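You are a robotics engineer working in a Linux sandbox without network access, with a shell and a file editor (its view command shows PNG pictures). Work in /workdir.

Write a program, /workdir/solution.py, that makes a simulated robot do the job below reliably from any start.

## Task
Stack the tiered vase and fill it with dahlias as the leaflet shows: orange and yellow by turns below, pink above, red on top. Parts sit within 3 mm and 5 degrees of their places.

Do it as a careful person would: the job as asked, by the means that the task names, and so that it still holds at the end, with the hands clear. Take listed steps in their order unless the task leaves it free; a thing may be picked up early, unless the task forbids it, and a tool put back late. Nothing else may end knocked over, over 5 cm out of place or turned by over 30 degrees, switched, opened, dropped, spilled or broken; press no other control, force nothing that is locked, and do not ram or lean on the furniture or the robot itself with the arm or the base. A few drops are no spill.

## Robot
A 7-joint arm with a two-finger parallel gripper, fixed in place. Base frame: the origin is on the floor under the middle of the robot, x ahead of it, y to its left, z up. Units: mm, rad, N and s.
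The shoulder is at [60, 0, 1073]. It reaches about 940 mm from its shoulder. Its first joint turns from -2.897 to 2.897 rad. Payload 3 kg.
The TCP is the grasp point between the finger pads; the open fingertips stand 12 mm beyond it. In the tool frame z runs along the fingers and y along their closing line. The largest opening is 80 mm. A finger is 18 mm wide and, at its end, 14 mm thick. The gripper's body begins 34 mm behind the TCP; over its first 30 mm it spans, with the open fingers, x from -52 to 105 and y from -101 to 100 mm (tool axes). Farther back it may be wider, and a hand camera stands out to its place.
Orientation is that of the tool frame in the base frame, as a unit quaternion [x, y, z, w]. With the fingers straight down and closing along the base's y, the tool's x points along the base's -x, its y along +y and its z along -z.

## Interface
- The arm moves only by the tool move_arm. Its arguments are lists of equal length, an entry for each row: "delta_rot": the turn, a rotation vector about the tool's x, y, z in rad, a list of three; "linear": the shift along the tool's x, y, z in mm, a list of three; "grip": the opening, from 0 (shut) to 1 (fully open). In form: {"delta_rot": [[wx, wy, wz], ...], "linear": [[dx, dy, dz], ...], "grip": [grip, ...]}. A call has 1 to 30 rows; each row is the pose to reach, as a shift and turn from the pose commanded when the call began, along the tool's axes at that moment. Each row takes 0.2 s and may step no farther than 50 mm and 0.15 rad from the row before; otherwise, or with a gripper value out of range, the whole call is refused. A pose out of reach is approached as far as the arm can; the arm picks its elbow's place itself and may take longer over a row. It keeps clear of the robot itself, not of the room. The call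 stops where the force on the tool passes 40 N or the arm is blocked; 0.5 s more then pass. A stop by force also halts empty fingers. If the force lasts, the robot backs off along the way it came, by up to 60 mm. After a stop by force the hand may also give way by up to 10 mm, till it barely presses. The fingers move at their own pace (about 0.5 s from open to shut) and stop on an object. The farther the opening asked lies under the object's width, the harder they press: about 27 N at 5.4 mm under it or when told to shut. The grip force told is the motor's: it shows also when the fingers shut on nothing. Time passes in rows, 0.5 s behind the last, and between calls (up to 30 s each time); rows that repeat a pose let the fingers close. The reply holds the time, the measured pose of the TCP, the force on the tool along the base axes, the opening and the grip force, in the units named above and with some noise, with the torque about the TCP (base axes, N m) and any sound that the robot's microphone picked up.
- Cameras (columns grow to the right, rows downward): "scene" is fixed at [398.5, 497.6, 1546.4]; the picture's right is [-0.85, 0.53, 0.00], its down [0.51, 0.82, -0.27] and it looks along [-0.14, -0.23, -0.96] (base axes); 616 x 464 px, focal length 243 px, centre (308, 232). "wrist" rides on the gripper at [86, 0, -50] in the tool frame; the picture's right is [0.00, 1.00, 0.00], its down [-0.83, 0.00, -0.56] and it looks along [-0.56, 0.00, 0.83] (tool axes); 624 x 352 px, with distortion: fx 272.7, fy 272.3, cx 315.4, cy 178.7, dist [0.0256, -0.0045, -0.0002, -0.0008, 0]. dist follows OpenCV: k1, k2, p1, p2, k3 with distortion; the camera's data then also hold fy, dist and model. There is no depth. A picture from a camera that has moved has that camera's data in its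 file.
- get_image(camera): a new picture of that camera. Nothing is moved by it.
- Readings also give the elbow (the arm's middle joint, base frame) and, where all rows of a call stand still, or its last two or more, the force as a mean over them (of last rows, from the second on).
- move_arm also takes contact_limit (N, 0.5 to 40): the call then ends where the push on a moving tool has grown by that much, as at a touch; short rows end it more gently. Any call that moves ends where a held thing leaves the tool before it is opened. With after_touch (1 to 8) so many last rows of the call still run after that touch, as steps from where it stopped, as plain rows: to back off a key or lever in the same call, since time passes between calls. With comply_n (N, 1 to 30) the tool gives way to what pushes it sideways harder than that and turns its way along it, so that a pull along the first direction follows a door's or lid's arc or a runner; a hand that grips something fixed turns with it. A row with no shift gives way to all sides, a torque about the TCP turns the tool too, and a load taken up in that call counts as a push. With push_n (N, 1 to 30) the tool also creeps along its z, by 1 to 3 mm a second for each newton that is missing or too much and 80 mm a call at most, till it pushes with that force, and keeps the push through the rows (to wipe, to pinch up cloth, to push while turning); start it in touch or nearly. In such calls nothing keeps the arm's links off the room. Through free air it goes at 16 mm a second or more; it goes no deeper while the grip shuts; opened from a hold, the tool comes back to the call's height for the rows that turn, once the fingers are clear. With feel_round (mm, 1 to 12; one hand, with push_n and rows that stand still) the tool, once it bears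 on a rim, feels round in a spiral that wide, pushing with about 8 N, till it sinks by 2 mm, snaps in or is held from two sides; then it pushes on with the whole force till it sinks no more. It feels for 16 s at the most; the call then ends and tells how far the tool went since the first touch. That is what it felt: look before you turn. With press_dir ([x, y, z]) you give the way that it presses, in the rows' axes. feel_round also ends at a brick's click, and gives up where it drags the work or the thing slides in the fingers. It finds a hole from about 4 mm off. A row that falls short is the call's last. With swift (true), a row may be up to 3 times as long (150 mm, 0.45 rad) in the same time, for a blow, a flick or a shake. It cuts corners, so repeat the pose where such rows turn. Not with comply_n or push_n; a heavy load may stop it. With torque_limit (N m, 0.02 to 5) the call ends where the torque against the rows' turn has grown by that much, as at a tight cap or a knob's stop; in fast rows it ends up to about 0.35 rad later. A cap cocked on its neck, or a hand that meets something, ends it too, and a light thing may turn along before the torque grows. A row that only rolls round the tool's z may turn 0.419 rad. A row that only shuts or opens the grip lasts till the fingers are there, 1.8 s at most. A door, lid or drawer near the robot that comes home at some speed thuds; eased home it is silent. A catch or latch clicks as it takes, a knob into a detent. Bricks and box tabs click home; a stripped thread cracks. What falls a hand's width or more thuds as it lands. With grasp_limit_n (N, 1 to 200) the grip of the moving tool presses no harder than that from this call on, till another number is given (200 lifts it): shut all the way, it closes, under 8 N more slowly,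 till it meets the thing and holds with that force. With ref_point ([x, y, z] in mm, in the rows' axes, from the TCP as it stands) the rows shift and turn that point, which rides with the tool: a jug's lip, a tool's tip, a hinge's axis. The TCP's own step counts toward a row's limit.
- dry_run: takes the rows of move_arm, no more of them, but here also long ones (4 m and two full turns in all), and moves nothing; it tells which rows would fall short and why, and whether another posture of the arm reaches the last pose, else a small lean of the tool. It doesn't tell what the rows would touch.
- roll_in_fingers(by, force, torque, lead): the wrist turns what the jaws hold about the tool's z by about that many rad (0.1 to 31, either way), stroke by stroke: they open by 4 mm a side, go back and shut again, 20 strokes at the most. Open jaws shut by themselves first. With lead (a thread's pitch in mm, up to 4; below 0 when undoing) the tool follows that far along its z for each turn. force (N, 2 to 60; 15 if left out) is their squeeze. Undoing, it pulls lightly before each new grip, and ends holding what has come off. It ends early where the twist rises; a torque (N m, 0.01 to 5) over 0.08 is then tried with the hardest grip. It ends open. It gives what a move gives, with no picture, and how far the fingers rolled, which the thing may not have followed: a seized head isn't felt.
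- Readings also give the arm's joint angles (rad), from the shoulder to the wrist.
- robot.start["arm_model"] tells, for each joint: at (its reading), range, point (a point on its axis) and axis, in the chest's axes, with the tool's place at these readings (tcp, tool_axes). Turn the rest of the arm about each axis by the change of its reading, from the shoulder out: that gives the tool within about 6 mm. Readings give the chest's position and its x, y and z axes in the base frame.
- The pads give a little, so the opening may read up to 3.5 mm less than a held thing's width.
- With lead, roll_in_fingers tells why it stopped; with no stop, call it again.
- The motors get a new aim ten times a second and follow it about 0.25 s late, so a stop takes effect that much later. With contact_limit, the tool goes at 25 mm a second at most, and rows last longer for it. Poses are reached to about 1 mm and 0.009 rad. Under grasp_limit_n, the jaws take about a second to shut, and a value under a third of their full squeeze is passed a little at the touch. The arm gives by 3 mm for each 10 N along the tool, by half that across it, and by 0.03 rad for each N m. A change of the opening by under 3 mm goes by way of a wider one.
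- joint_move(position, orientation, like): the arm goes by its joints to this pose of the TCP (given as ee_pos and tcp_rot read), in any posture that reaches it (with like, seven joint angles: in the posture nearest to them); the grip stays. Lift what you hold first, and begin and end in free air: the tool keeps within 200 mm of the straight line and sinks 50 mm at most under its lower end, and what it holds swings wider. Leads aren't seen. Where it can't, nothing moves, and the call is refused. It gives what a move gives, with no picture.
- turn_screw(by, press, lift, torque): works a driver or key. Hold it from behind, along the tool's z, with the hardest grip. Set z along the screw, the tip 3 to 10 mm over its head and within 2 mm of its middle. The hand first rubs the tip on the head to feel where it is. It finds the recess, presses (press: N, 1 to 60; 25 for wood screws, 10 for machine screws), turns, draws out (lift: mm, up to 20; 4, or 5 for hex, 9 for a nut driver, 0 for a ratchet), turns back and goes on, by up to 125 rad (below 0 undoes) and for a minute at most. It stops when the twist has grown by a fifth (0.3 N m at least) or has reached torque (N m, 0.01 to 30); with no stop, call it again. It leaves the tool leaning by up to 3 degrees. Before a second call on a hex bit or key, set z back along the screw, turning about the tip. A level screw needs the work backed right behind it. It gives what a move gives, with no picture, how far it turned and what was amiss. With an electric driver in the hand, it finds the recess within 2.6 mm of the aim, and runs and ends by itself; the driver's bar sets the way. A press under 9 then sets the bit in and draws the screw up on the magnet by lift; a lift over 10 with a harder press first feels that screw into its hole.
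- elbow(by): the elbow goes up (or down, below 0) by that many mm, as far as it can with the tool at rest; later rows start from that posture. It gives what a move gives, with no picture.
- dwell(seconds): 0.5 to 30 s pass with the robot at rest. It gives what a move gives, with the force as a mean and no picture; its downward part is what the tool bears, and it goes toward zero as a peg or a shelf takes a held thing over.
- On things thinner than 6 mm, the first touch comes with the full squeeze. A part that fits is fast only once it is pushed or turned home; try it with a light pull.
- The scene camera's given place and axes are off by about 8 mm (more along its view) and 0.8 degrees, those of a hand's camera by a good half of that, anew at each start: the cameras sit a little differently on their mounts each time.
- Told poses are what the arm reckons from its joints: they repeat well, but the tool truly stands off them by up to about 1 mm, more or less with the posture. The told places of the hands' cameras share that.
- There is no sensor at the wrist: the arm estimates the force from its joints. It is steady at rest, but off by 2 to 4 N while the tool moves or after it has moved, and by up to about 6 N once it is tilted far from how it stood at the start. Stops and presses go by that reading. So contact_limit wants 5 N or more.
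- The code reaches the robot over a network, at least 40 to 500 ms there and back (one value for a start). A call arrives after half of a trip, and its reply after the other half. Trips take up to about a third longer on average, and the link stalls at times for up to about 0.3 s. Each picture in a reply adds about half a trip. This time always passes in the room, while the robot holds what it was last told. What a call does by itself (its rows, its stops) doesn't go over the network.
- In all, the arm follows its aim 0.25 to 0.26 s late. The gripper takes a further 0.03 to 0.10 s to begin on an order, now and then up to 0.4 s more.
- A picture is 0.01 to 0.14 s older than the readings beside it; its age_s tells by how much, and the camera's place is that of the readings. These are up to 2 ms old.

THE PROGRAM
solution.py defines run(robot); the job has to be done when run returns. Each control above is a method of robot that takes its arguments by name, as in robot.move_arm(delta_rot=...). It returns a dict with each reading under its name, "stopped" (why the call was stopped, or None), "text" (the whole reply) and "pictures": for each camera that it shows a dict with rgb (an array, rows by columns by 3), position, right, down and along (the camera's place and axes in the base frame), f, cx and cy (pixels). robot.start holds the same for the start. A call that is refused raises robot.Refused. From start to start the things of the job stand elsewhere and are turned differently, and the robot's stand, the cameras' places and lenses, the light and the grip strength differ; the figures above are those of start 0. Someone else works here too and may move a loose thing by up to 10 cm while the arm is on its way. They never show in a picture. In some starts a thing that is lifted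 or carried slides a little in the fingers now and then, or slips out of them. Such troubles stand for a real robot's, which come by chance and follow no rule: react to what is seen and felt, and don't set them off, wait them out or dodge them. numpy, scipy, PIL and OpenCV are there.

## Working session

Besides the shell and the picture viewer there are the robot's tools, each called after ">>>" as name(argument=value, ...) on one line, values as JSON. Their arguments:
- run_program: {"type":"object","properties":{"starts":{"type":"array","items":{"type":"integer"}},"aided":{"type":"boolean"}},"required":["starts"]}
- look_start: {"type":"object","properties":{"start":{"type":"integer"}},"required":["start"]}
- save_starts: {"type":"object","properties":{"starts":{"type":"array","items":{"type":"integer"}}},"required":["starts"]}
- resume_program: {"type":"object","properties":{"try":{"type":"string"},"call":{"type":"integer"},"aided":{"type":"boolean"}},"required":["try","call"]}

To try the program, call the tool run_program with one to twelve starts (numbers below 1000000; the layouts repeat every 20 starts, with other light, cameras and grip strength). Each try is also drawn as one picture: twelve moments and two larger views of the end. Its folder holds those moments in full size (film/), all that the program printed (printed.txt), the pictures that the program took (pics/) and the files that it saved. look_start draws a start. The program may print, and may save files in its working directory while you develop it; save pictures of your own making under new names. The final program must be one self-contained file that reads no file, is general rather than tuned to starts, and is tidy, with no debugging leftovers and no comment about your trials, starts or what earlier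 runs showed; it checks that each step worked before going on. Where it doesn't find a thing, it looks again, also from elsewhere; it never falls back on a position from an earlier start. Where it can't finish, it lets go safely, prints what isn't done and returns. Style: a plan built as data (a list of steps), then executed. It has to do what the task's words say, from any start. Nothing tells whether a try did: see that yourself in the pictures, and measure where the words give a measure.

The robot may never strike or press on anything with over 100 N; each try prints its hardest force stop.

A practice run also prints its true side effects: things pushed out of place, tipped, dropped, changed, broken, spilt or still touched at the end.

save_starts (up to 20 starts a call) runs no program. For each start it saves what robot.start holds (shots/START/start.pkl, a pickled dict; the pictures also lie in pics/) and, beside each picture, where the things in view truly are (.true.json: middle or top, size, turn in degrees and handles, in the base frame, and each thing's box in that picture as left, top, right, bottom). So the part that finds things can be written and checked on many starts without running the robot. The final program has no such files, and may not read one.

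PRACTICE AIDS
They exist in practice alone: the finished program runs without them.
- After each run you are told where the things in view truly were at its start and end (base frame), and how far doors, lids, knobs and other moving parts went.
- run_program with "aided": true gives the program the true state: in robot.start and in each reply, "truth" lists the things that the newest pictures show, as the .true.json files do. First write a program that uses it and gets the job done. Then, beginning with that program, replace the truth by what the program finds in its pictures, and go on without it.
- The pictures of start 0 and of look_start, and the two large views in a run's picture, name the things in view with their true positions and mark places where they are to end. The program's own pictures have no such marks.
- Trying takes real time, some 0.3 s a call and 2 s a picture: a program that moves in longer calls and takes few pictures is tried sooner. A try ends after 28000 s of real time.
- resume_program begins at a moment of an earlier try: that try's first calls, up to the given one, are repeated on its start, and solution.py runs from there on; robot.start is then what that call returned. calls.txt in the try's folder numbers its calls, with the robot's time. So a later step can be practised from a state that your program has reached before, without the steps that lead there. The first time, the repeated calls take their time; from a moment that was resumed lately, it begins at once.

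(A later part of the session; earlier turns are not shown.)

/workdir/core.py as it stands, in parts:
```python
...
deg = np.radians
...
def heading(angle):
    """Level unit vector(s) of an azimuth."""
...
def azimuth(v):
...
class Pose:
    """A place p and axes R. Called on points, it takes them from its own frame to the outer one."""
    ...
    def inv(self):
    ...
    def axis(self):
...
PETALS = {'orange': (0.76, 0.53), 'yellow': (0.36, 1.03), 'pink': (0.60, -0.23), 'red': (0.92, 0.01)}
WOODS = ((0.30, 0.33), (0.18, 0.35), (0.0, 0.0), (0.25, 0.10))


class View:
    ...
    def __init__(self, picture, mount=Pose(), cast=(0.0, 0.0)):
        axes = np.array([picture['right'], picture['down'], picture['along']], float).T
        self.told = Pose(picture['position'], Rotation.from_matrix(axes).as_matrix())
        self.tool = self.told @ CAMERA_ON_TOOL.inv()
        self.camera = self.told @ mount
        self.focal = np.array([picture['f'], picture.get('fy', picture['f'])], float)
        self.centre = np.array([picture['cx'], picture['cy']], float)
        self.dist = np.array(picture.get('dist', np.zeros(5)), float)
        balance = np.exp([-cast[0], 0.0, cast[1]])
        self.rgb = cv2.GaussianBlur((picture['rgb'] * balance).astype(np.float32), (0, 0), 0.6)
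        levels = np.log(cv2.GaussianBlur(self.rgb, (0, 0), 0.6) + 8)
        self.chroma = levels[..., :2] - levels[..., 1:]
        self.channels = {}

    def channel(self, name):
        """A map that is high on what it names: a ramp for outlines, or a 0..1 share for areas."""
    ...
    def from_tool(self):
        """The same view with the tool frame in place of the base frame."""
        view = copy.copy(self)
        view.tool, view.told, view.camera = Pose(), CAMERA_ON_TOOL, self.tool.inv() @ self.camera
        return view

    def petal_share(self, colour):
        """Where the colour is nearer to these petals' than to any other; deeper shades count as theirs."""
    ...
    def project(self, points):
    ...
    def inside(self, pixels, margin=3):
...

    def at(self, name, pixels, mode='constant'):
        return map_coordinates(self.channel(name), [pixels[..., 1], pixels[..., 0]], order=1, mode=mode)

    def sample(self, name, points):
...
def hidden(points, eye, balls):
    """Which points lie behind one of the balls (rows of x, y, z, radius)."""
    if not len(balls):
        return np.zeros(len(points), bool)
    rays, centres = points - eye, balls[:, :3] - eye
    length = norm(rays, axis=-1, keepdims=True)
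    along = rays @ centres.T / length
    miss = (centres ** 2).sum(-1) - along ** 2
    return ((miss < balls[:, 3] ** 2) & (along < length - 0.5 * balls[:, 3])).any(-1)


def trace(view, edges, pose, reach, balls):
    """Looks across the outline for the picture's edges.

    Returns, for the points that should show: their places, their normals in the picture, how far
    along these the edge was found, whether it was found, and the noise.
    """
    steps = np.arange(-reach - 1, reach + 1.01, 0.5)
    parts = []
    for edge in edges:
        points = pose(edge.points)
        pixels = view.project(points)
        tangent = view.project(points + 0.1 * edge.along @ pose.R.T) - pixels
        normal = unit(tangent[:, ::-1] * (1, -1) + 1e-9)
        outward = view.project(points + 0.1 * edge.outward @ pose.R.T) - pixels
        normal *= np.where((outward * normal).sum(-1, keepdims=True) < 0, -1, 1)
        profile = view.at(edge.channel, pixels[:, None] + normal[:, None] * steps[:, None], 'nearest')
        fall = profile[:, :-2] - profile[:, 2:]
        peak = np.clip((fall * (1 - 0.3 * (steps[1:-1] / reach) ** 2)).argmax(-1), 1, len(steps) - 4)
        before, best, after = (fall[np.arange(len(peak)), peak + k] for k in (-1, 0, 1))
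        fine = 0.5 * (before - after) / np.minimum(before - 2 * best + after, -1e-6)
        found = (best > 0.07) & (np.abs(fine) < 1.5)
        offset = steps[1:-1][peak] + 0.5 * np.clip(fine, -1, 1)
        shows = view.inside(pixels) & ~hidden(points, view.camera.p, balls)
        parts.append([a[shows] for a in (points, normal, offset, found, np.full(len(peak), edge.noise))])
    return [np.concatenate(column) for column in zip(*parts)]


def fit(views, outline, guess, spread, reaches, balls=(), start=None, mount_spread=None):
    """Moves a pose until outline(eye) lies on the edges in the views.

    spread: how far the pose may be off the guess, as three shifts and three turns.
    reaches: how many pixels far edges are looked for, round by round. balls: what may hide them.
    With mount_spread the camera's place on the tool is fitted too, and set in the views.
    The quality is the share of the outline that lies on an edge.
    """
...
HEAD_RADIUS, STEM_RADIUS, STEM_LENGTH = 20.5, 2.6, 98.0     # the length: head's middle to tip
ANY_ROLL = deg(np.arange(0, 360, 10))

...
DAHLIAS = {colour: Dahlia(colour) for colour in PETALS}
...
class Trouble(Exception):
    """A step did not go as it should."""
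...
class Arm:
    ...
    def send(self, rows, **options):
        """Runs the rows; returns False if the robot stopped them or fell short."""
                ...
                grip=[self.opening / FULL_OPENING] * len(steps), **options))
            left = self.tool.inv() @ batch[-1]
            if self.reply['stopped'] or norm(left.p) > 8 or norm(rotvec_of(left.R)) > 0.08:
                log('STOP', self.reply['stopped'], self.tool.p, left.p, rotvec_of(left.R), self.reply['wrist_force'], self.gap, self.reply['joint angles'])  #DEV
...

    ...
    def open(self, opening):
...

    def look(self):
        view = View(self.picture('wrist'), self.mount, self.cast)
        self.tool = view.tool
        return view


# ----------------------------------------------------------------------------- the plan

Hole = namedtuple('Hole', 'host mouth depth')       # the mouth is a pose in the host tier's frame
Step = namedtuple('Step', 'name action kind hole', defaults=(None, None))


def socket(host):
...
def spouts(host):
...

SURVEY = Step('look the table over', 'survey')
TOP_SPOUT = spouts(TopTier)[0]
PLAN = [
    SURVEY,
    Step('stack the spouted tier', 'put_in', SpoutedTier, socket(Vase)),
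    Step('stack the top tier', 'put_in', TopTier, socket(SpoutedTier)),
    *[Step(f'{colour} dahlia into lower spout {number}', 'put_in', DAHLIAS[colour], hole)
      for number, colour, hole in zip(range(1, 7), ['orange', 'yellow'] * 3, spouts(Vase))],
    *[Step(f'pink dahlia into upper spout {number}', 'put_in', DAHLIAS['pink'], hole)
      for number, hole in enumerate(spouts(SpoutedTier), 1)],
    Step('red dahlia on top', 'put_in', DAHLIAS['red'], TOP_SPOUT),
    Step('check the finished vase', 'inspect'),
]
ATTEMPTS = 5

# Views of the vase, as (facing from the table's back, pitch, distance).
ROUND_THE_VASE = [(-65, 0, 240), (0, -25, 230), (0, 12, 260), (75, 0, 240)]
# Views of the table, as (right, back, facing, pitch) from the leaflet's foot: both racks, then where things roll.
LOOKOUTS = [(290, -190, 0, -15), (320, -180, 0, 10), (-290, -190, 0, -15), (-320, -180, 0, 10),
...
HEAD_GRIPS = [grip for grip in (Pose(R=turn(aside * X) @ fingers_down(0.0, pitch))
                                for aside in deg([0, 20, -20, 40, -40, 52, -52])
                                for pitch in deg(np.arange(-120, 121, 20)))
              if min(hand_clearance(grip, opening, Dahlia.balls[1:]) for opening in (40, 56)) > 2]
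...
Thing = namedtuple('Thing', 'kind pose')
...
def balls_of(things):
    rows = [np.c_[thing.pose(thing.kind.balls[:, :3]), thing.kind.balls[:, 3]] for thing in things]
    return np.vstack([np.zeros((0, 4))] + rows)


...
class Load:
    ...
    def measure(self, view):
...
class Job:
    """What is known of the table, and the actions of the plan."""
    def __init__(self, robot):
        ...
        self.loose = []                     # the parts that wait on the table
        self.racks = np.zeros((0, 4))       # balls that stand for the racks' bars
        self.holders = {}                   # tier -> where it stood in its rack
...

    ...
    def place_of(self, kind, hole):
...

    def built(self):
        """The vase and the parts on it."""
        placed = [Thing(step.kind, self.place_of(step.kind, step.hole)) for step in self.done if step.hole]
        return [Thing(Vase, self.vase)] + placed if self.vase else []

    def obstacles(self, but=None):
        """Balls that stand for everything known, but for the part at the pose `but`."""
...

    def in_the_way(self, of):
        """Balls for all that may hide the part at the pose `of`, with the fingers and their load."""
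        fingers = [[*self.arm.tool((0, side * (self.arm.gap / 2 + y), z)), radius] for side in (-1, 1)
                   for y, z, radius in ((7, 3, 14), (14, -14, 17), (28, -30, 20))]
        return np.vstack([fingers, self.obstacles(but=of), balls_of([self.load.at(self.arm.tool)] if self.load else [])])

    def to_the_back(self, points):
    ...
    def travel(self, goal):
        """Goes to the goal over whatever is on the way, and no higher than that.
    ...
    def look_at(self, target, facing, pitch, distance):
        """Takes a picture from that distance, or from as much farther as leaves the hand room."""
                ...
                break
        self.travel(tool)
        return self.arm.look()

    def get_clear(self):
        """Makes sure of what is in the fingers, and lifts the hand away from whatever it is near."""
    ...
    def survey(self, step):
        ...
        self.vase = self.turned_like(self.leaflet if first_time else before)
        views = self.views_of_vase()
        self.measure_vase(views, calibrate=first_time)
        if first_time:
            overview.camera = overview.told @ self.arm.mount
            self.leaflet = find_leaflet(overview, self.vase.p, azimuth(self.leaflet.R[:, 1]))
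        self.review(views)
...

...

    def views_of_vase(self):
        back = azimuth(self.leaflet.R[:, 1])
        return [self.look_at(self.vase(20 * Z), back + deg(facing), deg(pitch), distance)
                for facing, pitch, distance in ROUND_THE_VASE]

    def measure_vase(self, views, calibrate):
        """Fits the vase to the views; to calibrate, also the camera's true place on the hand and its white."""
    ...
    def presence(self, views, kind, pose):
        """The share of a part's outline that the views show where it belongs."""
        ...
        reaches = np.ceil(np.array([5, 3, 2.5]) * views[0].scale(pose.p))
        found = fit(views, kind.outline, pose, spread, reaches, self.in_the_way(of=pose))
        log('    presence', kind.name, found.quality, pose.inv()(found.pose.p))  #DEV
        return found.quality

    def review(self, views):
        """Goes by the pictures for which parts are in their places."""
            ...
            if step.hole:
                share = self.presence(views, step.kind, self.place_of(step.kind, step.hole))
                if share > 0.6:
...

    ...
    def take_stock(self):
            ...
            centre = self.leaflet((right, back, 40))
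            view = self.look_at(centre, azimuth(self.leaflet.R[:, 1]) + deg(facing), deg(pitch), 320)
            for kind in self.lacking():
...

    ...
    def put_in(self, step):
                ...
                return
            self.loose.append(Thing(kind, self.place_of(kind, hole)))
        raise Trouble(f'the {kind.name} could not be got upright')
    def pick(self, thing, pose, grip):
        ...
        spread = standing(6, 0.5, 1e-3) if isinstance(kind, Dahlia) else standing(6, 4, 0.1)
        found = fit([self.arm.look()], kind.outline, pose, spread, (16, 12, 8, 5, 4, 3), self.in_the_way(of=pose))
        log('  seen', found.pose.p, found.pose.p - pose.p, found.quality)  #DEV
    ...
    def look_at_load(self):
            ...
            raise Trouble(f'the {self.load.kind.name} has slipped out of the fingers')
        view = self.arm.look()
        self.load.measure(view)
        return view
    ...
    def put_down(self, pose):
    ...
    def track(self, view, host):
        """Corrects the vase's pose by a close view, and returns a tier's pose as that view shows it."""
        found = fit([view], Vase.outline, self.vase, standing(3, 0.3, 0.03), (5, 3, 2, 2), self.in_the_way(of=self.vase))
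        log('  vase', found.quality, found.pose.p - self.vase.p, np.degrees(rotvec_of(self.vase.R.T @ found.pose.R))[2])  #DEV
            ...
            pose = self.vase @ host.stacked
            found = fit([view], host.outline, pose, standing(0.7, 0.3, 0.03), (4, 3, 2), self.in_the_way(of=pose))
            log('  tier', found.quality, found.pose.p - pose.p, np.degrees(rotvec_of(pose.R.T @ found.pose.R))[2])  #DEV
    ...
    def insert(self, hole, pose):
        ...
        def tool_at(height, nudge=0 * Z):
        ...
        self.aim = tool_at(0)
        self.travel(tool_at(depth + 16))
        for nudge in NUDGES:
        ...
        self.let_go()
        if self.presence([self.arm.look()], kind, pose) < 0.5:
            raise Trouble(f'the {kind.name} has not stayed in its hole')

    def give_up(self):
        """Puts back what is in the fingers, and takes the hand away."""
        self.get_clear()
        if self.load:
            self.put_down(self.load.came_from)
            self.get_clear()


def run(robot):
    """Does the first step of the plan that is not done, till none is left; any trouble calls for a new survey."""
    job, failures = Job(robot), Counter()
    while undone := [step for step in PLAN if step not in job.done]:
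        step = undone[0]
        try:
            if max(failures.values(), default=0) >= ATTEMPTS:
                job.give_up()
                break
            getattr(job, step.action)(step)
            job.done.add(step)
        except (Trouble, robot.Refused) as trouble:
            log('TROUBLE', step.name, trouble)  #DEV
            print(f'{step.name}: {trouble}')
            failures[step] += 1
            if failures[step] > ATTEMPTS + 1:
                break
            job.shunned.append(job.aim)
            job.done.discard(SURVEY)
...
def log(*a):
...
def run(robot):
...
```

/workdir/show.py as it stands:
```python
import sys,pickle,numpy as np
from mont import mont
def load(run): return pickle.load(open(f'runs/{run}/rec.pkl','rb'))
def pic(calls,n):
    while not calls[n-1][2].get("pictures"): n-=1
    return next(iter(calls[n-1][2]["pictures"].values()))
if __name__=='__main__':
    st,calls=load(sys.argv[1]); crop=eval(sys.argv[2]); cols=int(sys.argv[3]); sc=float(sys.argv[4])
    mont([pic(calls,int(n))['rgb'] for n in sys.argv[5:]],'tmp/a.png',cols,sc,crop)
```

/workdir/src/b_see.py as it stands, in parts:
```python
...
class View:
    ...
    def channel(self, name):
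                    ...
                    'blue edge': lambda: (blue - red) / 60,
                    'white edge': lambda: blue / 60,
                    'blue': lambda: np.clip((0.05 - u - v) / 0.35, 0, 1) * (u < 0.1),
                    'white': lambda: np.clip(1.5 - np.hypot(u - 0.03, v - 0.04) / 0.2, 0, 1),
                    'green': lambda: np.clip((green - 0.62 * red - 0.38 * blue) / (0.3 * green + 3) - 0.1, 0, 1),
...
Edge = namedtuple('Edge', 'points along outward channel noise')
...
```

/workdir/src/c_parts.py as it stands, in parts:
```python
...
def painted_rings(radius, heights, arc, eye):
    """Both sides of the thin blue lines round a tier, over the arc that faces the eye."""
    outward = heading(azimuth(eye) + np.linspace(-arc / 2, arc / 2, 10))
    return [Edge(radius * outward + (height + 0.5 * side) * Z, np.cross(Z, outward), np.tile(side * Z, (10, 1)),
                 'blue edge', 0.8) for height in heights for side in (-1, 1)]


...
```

View /workdir/tmp/a.png

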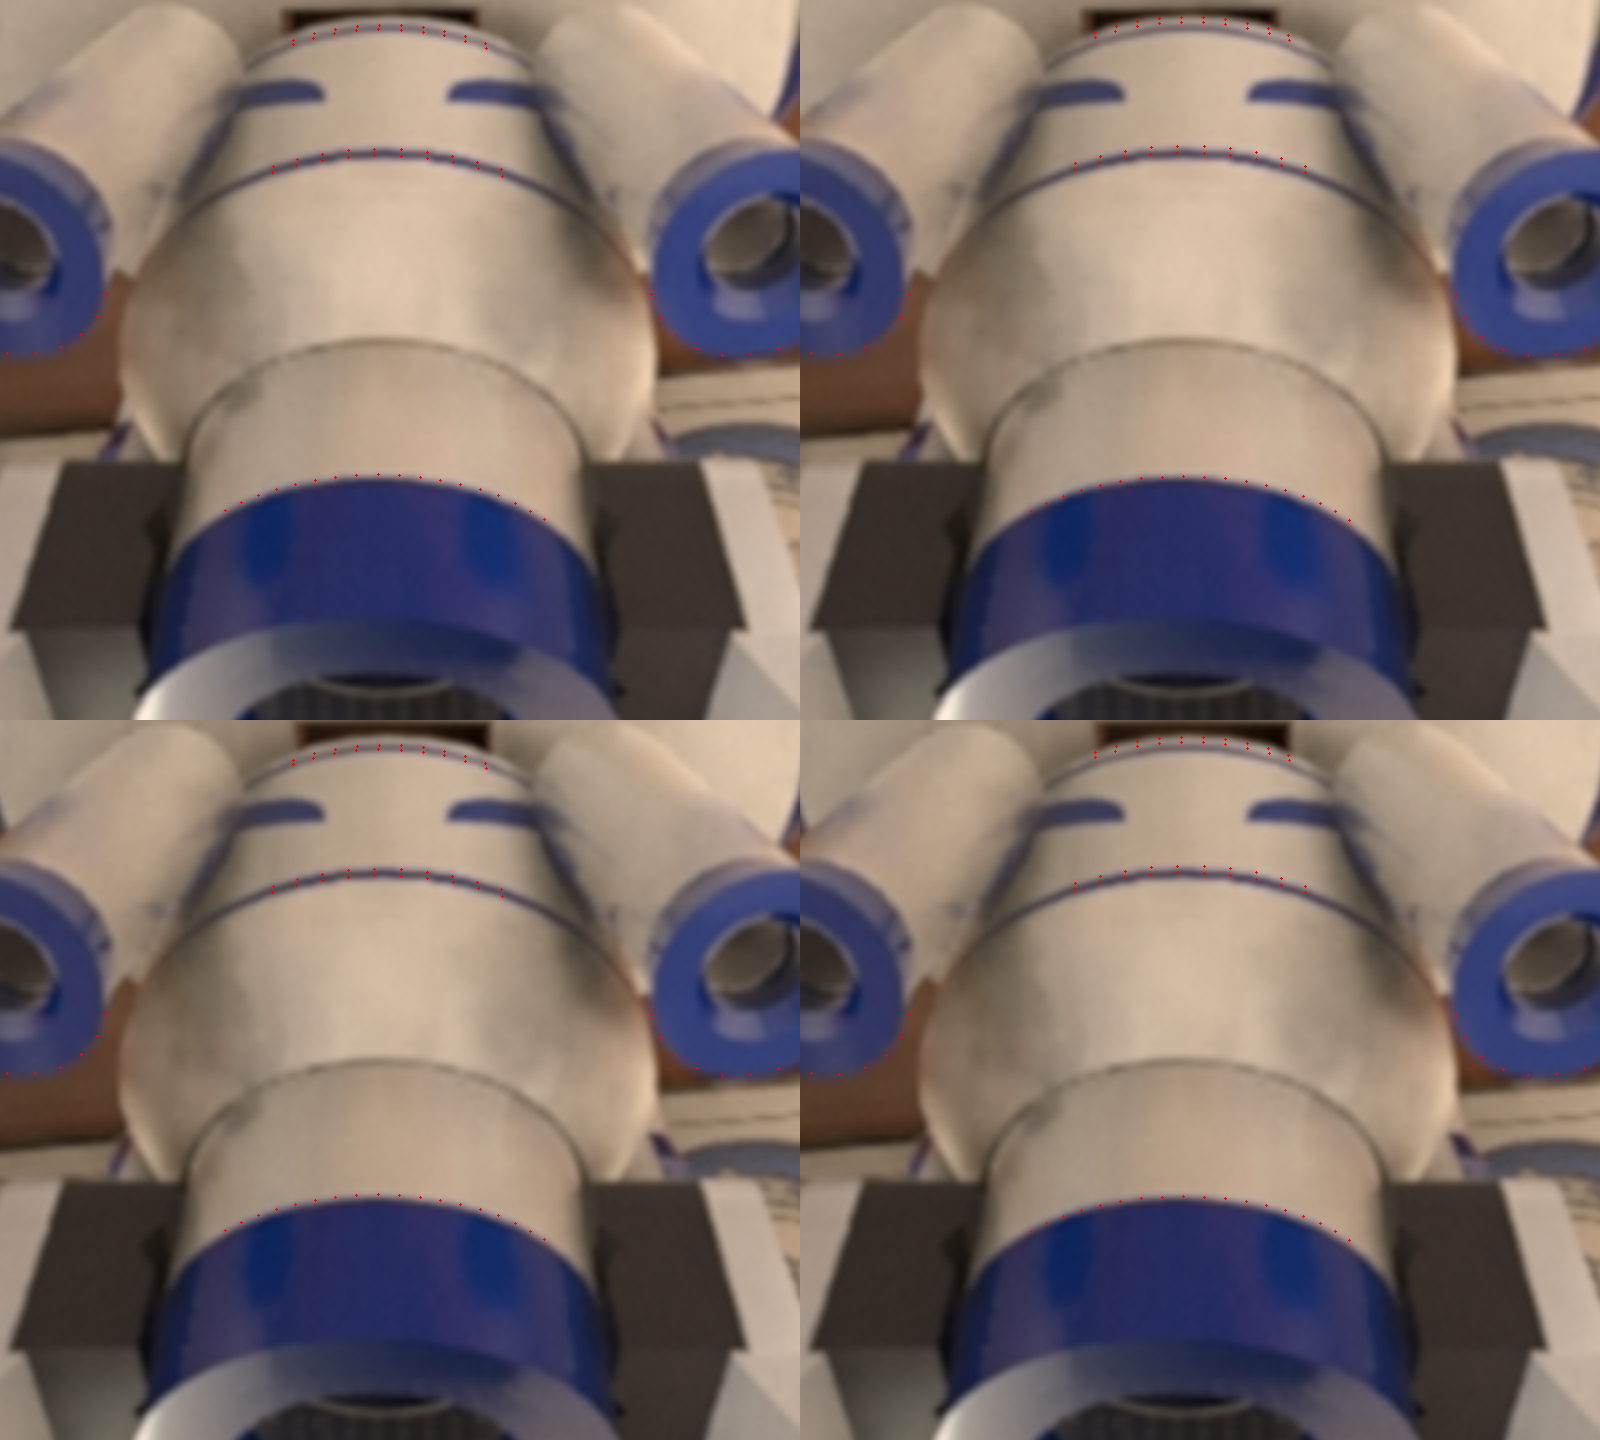

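```bash
cd /workdir; python - <<'E'
import re
p='src/b_see.py'; s=open(p).read()
s=s.replace("""                    'white edge': lambda: blue / 60,
""","""                    'white edge': lambda: blue / 60,
                    'blue line': lambda: 2 * np.gradient(np.maximum(-u - v, -0.15), axis=0),
""")
open(p,'w').write(s)
p='src/c_parts.py'; s=open(p).read()
s=s.replace('''    """Both sides of the thin blue lines round a tier, over the arc that faces the eye."""
    outward = heading(azimuth(eye) + np.linspace(-arc / 2, arc / 2, 10))
    return [Edge(radius * outward + (height + 0.5 * side) * Z, np.cross(Z, outward), np.tile(side * Z, (10, 1)),
                 'blue edge', 0.8) for height in heights for side in (-1, 1)]
''','''    """The thin blue lines round a held tier, over the arc that faces the eye."""
    outward = heading(azimuth(eye) + np.linspace(-arc / 2, arc / 2, 20))
    return [Edge(radius * outward + height * Z, np.cross(Z, outward), np.tile(Z, (20, 1)), 'blue line', 0.6)
            for height in heights]
''')
open(p,'w').write(s)
E
python build.py dev; python t25.py; python t26.py; cat t24.py | head -30
```

```text
dev 1347 lines
0
   spouted tier 0 qmin 0.77 mean [ 0.95  0.    0.09 -0.05 -0.02] sd [0.05 0.27 0.15 0.19 0.12] max [1.   0.58 0.33 0.53 0.28]
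   spouted tier 0.3 qmin 0.76 mean [ 0.95  0.02  0.09 -0.04  0.01] sd [0.05 0.33 0.16 0.27 0.24] max [1.   0.74 0.33 0.77 0.66]
   spouted tier 0.6 qmin 0.75 mean [0.95 0.1  0.08 0.02 0.11] sd [0.05 0.38 0.15 0.37 0.45] max [1.   1.08 0.34 0.88 1.1 ]
   spouted tier 1 qmin 0.77 mean [ 0.95  0.02  0.09 -0.06 -0.01] sd [0.05 0.32 0.16 0.4  0.48] max [1.   0.86 0.35 0.96 1.63]
   top tier 0 qmin 0.68 mean [ 0.93  0.02  0.02 -0.01  0.  ] sd [0.06 0.29 0.16 0.24 0.05] max [1.   0.84 0.35 0.51 0.13]
   top tier 0.3 qmin 0.62 mean [ 0.93  0.03  0.02 -0.02  0.01] sd [0.07 0.39 0.15 0.47 0.44] max [1.   1.23 0.35 1.3  0.94]
   top tier 0.6 qmin 0.68 mean [ 0.93 -0.03  0.01  0.11  0.11] sd [0.07 0.47 0.16 0.87 0.75] max [1.   1.27 0.33 2.19 1.82]
   top tier 1 qmin 0.62 mean [ 0.93  0.    0.01 -0.07 -0.08] sd [0.07 0.46 0.16 1.02 0.96] max [1.   1.66 0.35 2.77 2.66]
26 0.8023255813953488 [ 0.73 -0.05 73.71] [0.1  0.12 0.28]
30 0.872093023255814 [ 1.03  0.12 73.63] [-0.01  0.29  0.03]
34 0.9069767441860465 [ 1.15  0.27 73.63] [-0.1   0.39 -0.13]
36 0.7790697674418605 [ 0.95  0.07 73.59] [0.02 0.22 0.09]
from rl import *
from t22 import draw
from mont import mont
import core
from collections import defaultdict
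KIND={'spouted':SpoutedTier,'top':TopTier,**DAHLIAS}
D=[];ims=[]
for name in runs('011*')+runs('012*'):
    if '1310' in name: continue
    r=Run(name)
    for n,what,w,arr in r.events():
        if what=='pick': kind=KIND[w[0]]
        if what=='grip' and not isinstance(kind,Dahlia): g=arr[0]
        if what=='held' and not isinstance(kind,Dahlia):
            v=r.view(n).from_tool(); v.channel('blue edge')
            D.append((kind.name,name,v,Pose(g*(1,0,1),kind.grips[0].inv().R)))
pickle.dump(D,open('tmp/held.pkl','wb'))
for kind in (SpoutedTier,TopTier):
    res=defaultdict(list)
    for k,name,v,P in D:
        if k!=kind.name: continue
        for i,e in enumerate(kind.held_outline(P.inv()(v.camera.p))):
            pts,nrm,off,found,noise=trace(v,[e],P,3,())
            if found.any(): res[i].append((np.median(off[found]),found.mean()))
        if len(ims)%4<3 and name[-3:] in('100','584','826') and np.random.rand()<.5: ims.append(draw(v,kind,P,outline=kind.held_outline)[3*130:,3*190:3*440])
    for i,x in res.items(): x=np.array(x); print(kind.name,i,x.mean(0),x.std(0))
mont(ims,'tmp/a.png',3,0.8,None)
```

```bash
cd /workdir; cat > t27.py <<'E'
from rl import *
st,calls=load('014_start1')
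last=None
for i,(name,kw,r) in enumerate(calls[:75],1):
    t=r.get('truth') or []
    v=[x for x in t if x['name']=='tiered vase']
    s=''
    if v: s=str(np.round(v[0]['centre']))
    if i>25: print(i,name,np.round(r['ee_pos']) if 'ee_pos' in r else '',r.get('finger_gap',''),r.get('clock',''),s)
E
python t27.py; cut -c1-150 runs/014_start1/log.txt | tail -25
```

```text
26 move_arm [360. 308. 888.] 35.9 39.9 [582. 155. 793.]
27 get_image    [582. 155. 793.]
28 move_arm [361. 308. 915.] 35.9 41.3 [582. 155. 793.]
29 move_arm [460. 240. 914.] 63.9 43.3 [582. 155. 793.]
30 move_arm [ 460.  240. 1030.] 63.9 44.8 [582. 155. 793.]
31 dwell [ 460.  240. 1030.] 63.9 48.5 [582. 155. 793.]
32 get_image    [582. 155. 793.]
33 move_arm [ 459.  239. 1052.] 63.9 52.4 [582. 155. 793.]
34 get_image    [582. 155. 793.]
35 move_arm [456. 218. 982.] 63.9 55.0 [582. 155. 793.]
36 get_image    [582. 155. 793.]
37 move_arm [438. 238. 982.] 63.9 58.5 [582. 155. 793.]
38 get_image    [582. 155. 793.]
39 move_arm [678.   1. 915.] 58.0 62.0 [582. 155. 793.]
40 get_image    [582. 155. 793.]
41 move_arm [680.   2. 914.] 58.0 63.4 [582. 155. 793.]
42 move_arm [678.   2. 850.] 58.0 67.0 [582. 155. 793.]
43 get_image    [582. 155. 793.]
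44 move_arm [679.   2. 796.] 58.0 70.4 [582. 155. 793.]
45 move_arm [678.   2. 797.] 41.8 72.7 [582. 155. 793.]
46 move_arm [678.   2. 842.] 41.8 74.7 [582. 155. 793.]
47 get_image    [582. 155. 793.]
48 move_arm [679.   2. 869.] 41.8 76.1 [582. 155. 793.]
49 move_arm [643.  60. 868.] 63.8 78.0 [527. 145. 793.]
50 move_arm [ 643.   61. 1030.] 63.8 80.0 [510. 142. 793.]
51 dwell [ 643.   61. 1030.] 63.8 83.7 [510. 142. 793.]
52 get_image    [510. 142. 793.]
53 move_arm [ 641.   60. 1051.] 63.8 87.3 [510. 142. 793.]
54 get_image    [510. 142. 793.]
55 move_arm [640.  38. 982.] 63.8 90.0 [510. 142. 793.]
56 get_image    [510. 142. 793.]
57 move_arm [620.  59. 982.] 63.8 93.5 [510. 142. 793.]
58 get_image    [510. 142. 793.]
 15     head yellow 1.00 [294.18, 505.9, 869.0]
 15          1.00 [292.85, 506.85, 869.4]
 15     head pink 1.00 [264.18, 400.9, 869.0]
 15          1.00 [264.65, 401.51, 867.77]
 15     head pink 1.00 [369.18, 398.4, 869.0]
 15          1.00 [370.45, 398.44, 868.96]
 15     head orange 1.00 [331.68, 450.9, 869.0]
 15          1.00 [331.88, 453.07, 868.5]
 15 stock 2 43.54 [('yel', [762.0, -117.0, 870.0]), ('top', [680.0, 3.0, 769.0]), ('red', [829.0, -54.0, 868.0]), ('pin', [710.0, -71.0, 868.0]), ('pi
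 18 pick spouted tier [360.49, 307.95, 768.88] roll 34.73
 20 refind spouted tier 0.89
 20   seen [360.51, 307.95, 769.23] [0.02, -0.0, 0.35]
 23 refind spouted tier 0.73
 23   seen [360.18, 307.81, 769.16] [-0.33, -0.13, -0.07]
 25   grip 35.90 [0.1, 0.3, 73.94] [0.2, -0.8, 0.0]
 27   held 0.55 [0.01, -0.09, 73.55] tip [0.01, -0.09, 73.55] turn [-0.12, -0.41, 0.7] 35.90 0
 31 drop spouted tier 0.45
 38 pick top tier [679.85, 2.61, 768.96] roll -75.60
 40 refind top tier 0.99
 40   seen [679.17, 2.39, 768.95] [-0.68, -0.22, -0.02]
 43 refind top tier 0.80
 43   seen [678.81, 2.34, 769.54] [-0.35, -0.05, 0.6]
 45   grip 41.80 [-0.37, 0.27, 27.45] [-0.2, -0.2, 0.0]
 47   held 0.93 [-1.31, -0.12, 27.11] tip [-1.31, -0.12, 27.11] turn [-0.06, 0.58, -0.0] 41.80 0
 51 drop top tier 0.38
```

```bash
cd /workdir; python - <<'E'
def edit(p, pairs):
    s=open(p).read()
    for a,b in pairs:
        assert s.count(a)==1,(p,a,s.count(a))
        s=s.replace(a,b)
    open(p,'w').write(s)
open('ed.py','w').write('''def edit(p, pairs):
    s=open(p).read()
    for a,b in pairs:
        assert s.count(a)==1,(p,a,s.count(a))
        s=s.replace(a,b)
    open(p,'w').write(s)
''')
edit('src/b_see.py',[
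("""WOODS = ((0.30, 0.33), (0.18, 0.35), (0.0, 0.0), (0.25, 0.10))
""","""WOODS = ((0.30, 0.33), (0.18, 0.35), (0.0, 0.0), (0.25, 0.10))
NO_BALLS = np.zeros((0, 4))                         # bulky things are kept as rows of x, y, z, radius
"""),
("""        self.channels = {}
""","""        self.channels = {}
        self.foreground = NO_BALLS                  # the fingers and what they hold
"""),
("""self.tool.inv() @ self.camera
        return view
""","""self.tool.inv() @ self.camera
        view.foreground = NO_BALLS
        return view
"""),
("""    def at(self, name, pixels""","""    def shows(self, points, balls):
        \"\"\"Which points are in the picture and hidden neither by the balls nor by the hand.\"\"\"
        return self.inside(self.project(points)) & ~hidden(points, self.camera.p, np.vstack([self.foreground, balls]))

    def at(self, name, pixels"""),
('''    """Which points lie behind one of the balls (rows of x, y, z, radius)."""
    if not len(balls):
        return np.zeros(len(points), bool)
''','''    """Which points lie behind one of the balls."""
'''),
("""        shows = view.inside(pixels) & ~hidden(points, view.camera.p, balls)
""","""        shows = view.shows(points, balls)
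"""),
("reaches, balls=(), start","reaches, balls=NO_BALLS, start"),
])
edit('src/c_parts.py',[
("""        pixels = view.project(points)
        shows = view.inside(pixels) & ~hidden(points.reshape(-1, 3), view.camera.p, balls).reshape(len(ways), -1)
        score = score + ((view.at('green', pixels) - 0.3) * shows).mean(-1)
""","""        shows = view.shows(points.reshape(-1, 3), balls).reshape(len(ways), -1)
        score = score + ((view.sample('green', points) - 0.3) * shows).mean(-1)
"""),
("""ANY_ROLL = deg""","""SAG = np.array([6.0, 0.0, -1.5])                            # how a head settles once let go in a slanting spout
ANY_ROLL = deg"""),
])
edit('src/d_arm.py',[
("""            left = self.tool.inv() @ batch[-1]
""","""            if 'left the tool' in (self.reply['stopped'] or ''):
                raise Trouble('the part has slipped out of the fingers')
            left = self.tool.inv() @ batch[-1]
"""),
])
edit('src/e_job.py',[
("""Step = namedtuple('Step', 'name action kind hole', defaults=(None, None))
""","""Step = namedtuple('Step', 'name action needs kind hole', defaults=((), None, None))
"""),
("""SURVEY = Step('look the table over', 'survey')
TOP_SPOUT = spouts(TopTier)[0]
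PLAN = [
    SURVEY,
    Step('stack the spouted tier', 'put_in', SpoutedTier, socket(Vase)),
    Step('stack the top tier', 'put_in', TopTier, socket(SpoutedTier)),
    *[Step(f'{colour} dahlia into lower spout {number}', 'put_in', DAHLIAS[colour], hole)
      for number, colour, hole in zip(range(1, 7), ['orange', 'yellow'] * 3, spouts(Vase))],
    *[Step(f'pink dahlia into upper spout {number}', 'put_in', DAHLIAS['pink'], hole)
      for number, hole in enumerate(spouts(SpoutedTier), 1)],
    Step('red dahlia on top', 'put_in', DAHLIAS['red'], TOP_SPOUT),
    Step('check the finished vase', 'inspect'),
]
ATTEMPTS = 5
""","""def dahlia_steps(where, colours, holes, needs):
    return [Step(f'{colour} dahlia into {where} {number}', 'put_in', needs, DAHLIAS[colour], hole)
            for number, (colour, hole) in enumerate(zip(colours, holes), 1)]


TOP_SPOUT, = spouts(TopTier)
SURVEY = Step('look the table over', 'survey')
SECOND_TIER = Step('stack the spouted tier', 'put_in', (SURVEY,), SpoutedTier, socket(Vase))
THIRD_TIER = Step('stack the top tier', 'put_in', (SURVEY, SECOND_TIER), TopTier, socket(SpoutedTier))
STACKED = SURVEY, SECOND_TIER, THIRD_TIER
FILLING = (*dahlia_steps('lower spout', ['orange', 'yellow'] * 3, spouts(Vase), STACKED),
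           *dahlia_steps('upper spout', ['pink'] * 4, spouts(SpoutedTier), STACKED),
           Step('red dahlia on top', 'put_in', STACKED, DAHLIAS['red'], TOP_SPOUT))
PLAN = [
    *STACKED,
    *FILLING,
    Step('check the finished vase', 'inspect', STACKED + FILLING),
    Step('take the hand away', 'withdraw'),
]
ATTEMPTS = 4
"""),
("""# Views of the vase, as (facing from the table's back, pitch, distance).
ROUND_THE_VASE = [(-65, 0, 240), (0, -25, 230), (0, 12, 260), (75, 0, 240)]
""","""# Views of the vase, as (facing from the table's back, pitch), and their distances: the hand
# passes over a bare vase at the near one, and over a filled vase at the far one.
ROUND_THE_VASE = [(-65, 0), (0, -25), (0, 12), (75, 0)]
NEAR, FAR = 240, 360
"""),
("for pitch in deg(np.arange(-120, 121, 20)))","for pitch in deg(np.r_[-110, -100:101:20, 110]))"),
("""    return np.vstack([np.zeros((0, 4))] + rows)""","""    return np.vstack([NO_BALLS] + rows)"""),
("""        self.racks = np.zeros((0, 4))       # balls""","""        self.racks = NO_BALLS               # balls"""),
("""    def built(self):
        \"\"\"The vase and the parts on it.\"\"\"
        placed = [Thing(step.kind, self.place_of(step.kind, step.hole)) for step in self.done if step.hole]
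""","""    def at_rest(self, kind, hole):
        pose = self.place_of(kind, hole)
        return Thing(kind, pose @ Pose(SAG) if pose.axis[2] < 0.99 else pose)

    def built(self):
        \"\"\"The vase and the parts on it.\"\"\"
        placed = [self.at_rest(step.kind, step.hole) for step in self.done if step.hole]
"""),
("""    def in_the_way(self, of):
        \"\"\"Balls for all that may hide the part at the pose `of`, with the fingers and their load.\"\"\"
        fingers = [[*self.arm.tool((0, side * (self.arm.gap / 2 + y), z)), radius] for side in (-1, 1)
                   for y, z, radius in ((7, 3, 14), (14, -14, 17), (28, -30, 20))]
        return np.vstack([fingers, self.obstacles(but=of), balls_of([self.load.at(self.arm.tool)] if self.load else [])])
""","""    def look(self):
        view = self.arm.look()
        fingers = [[*view.tool((0, side * (self.arm.gap / 2 + y), z)), radius] for side in (-1, 1)
                   for y, z, radius in ((7, 3, 14), (14, -14, 17), (28, -30, 20))]
        view.foreground = np.vstack([fingers, balls_of([self.load.at(view.tool)] if self.load else [])])
        return view
"""),
("""        self.travel(tool)
        return self.arm.look()
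""","""        self.travel(tool)
        return self.look()
"""),
("""        views = self.views_of_vase()
        self.measure_vase(views, calibrate=first_time)
""","""        views = self.views_of_vase(NEAR if first_time else FAR)
        self.measure_vase(views, calibrate=first_time)
"""),
("""    def views_of_vase(self):
        back = azimuth(self.leaflet.R[:, 1])
        return [self.look_at(self.vase(20 * Z), back + deg(facing), deg(pitch), distance)
                for facing, pitch, distance in ROUND_THE_VASE]
""","""    def facing(self, degrees):
        \"\"\"An azimuth from the table's back; each trouble turns it a little, so that no view is merely repeated.\"\"\"
        return azimuth(self.leaflet.R[:, 1]) + deg(degrees + (0, 15, -15)[len(self.shunned) % 3])

    def views_of_vase(self, distance):
        return [self.look_at(self.vase(20 * Z), self.facing(facing), deg(pitch), distance)
                for facing, pitch in ROUND_THE_VASE]
"""),
("reaches, self.in_the_way(of=pose))\n        log('    presence'","reaches, self.obstacles(but=pose))\n        log('    presence'"),
("share = self.presence(views, step.kind, self.place_of(step.kind, step.hole))","share = self.presence(views, *self.at_rest(step.kind, step.hole))"),
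("""        views = self.views_of_vase()
        self.measure_vase(views, calibrate=False)
        self.review(views)
        if not all(other in self.done for other in PLAN if other.hole):
""","""        views = self.views_of_vase(FAR)
        self.measure_vase(views, calibrate=False)
        self.review(views)
        if not self.done.issuperset(step.needs):
"""),
("view = self.look_at(centre, azimuth(self.leaflet.R[:, 1]) + deg(facing), deg(pitch), 320)","view = self.look_at(centre, self.facing(facing), deg(pitch), FAR)"),
("""        back = azimuth(self.leaflet.R[:, 1])
        views = [self.look_at(thing.pose.p, back + deg(facing), deg(pitch), 260)
""","""        views = [self.look_at(thing.pose.p, self.facing(facing), deg(pitch), 260)
"""),
("self.loose.append(Thing(kind, self.place_of(kind, hole)))","self.loose.append(self.at_rest(kind, hole))"),
("found = fit([self.arm.look()], kind.outline, pose, spread, (16, 12, 8, 5, 4, 3), self.in_the_way(of=pose))","found = fit([self.look()], kind.outline, pose, spread, (16, 12, 8, 5, 4, 3), self.obstacles(but=pose))"),
("""        view = self.arm.look()
        self.load.measure(view)""","""        view = self.look()
        self.load.measure(view)"""),
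("(5, 3, 2, 2), self.in_the_way(of=self.vase))","(5, 3, 2, 2), self.obstacles(but=self.vase))"),
("(4, 3, 2), self.in_the_way(of=pose))","(4, 3, 2), self.obstacles(but=pose))"),
("self.travel(tool_at(depth + 16))","self.travel(tool_at(depth + 20))"),
("if self.presence([self.arm.look()], kind, pose) < 0.5:","if self.presence([self.look()], *self.at_rest(kind, hole)) < 0.5:"),
("""    def give_up(self):
        \"\"\"Puts back what is in the fingers, and takes the hand away.\"\"\"
        self.get_clear()
        if self.load:
            self.put_down(self.load.came_from)
            self.get_clear()
""","""    def withdraw(self, step):
        \"\"\"Puts back what may be left in the fingers, and lifts the hand clear.\"\"\"
        self.get_clear()
        if self.load:
            self.put_down(self.load.came_from)
            self.get_clear()
"""),
])
s=open('src/e_job.py').read()
i=s.index('def run(robot):')
s=s[:i]+'''def run(robot):
    """Does the first step of the plan that is due, till none is; any trouble calls for a new survey."""
    job, failures = Job(robot), Counter()
    while due := [step for step in PLAN
                  if step not in job.done and job.done.issuperset(step.needs) and failures[step] < ATTEMPTS]:
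        step = due[0]
        try:
            getattr(job, step.action)(step)
            job.done.add(step)
        except (Trouble, robot.Refused) as trouble:
            log('TROUBLE', step.name, trouble)  #DEV
            print(f'{step.name}: {trouble}')
            failures[step] += 1
            job.shunned.append(job.aim)
            job.done.discard(SURVEY)
    undone = [step.name for step in PLAN if step not in job.done]
    print('Not done: ' + '; '.join(undone) if undone else 'The vase is stacked and filled.')
'''
open('src/e_job.py','w').write(s)
E
python build.py dev; python -c "
from core import *
print(len(HEAD_GRIPS),[s.name for s in PLAN])"
```

```text
dev 1365 lines
60 ['look the table over', 'stack the spouted tier', 'stack the top tier', 'orange dahlia into lower spout 1', 'yellow dahlia into lower spout 2', 'orange dahlia into lower spout 3', 'yellow dahlia into lower spout 4', 'orange dahlia into lower spout 5', 'yellow dahlia into lower spout 6', 'pink dahlia into upper spout 1', 'pink dahlia into upper spout 2', 'pink dahlia into upper spout 3', 'pink dahlia into upper spout 4', 'red dahlia on top', 'check the finished vase', 'take the hand away']
```

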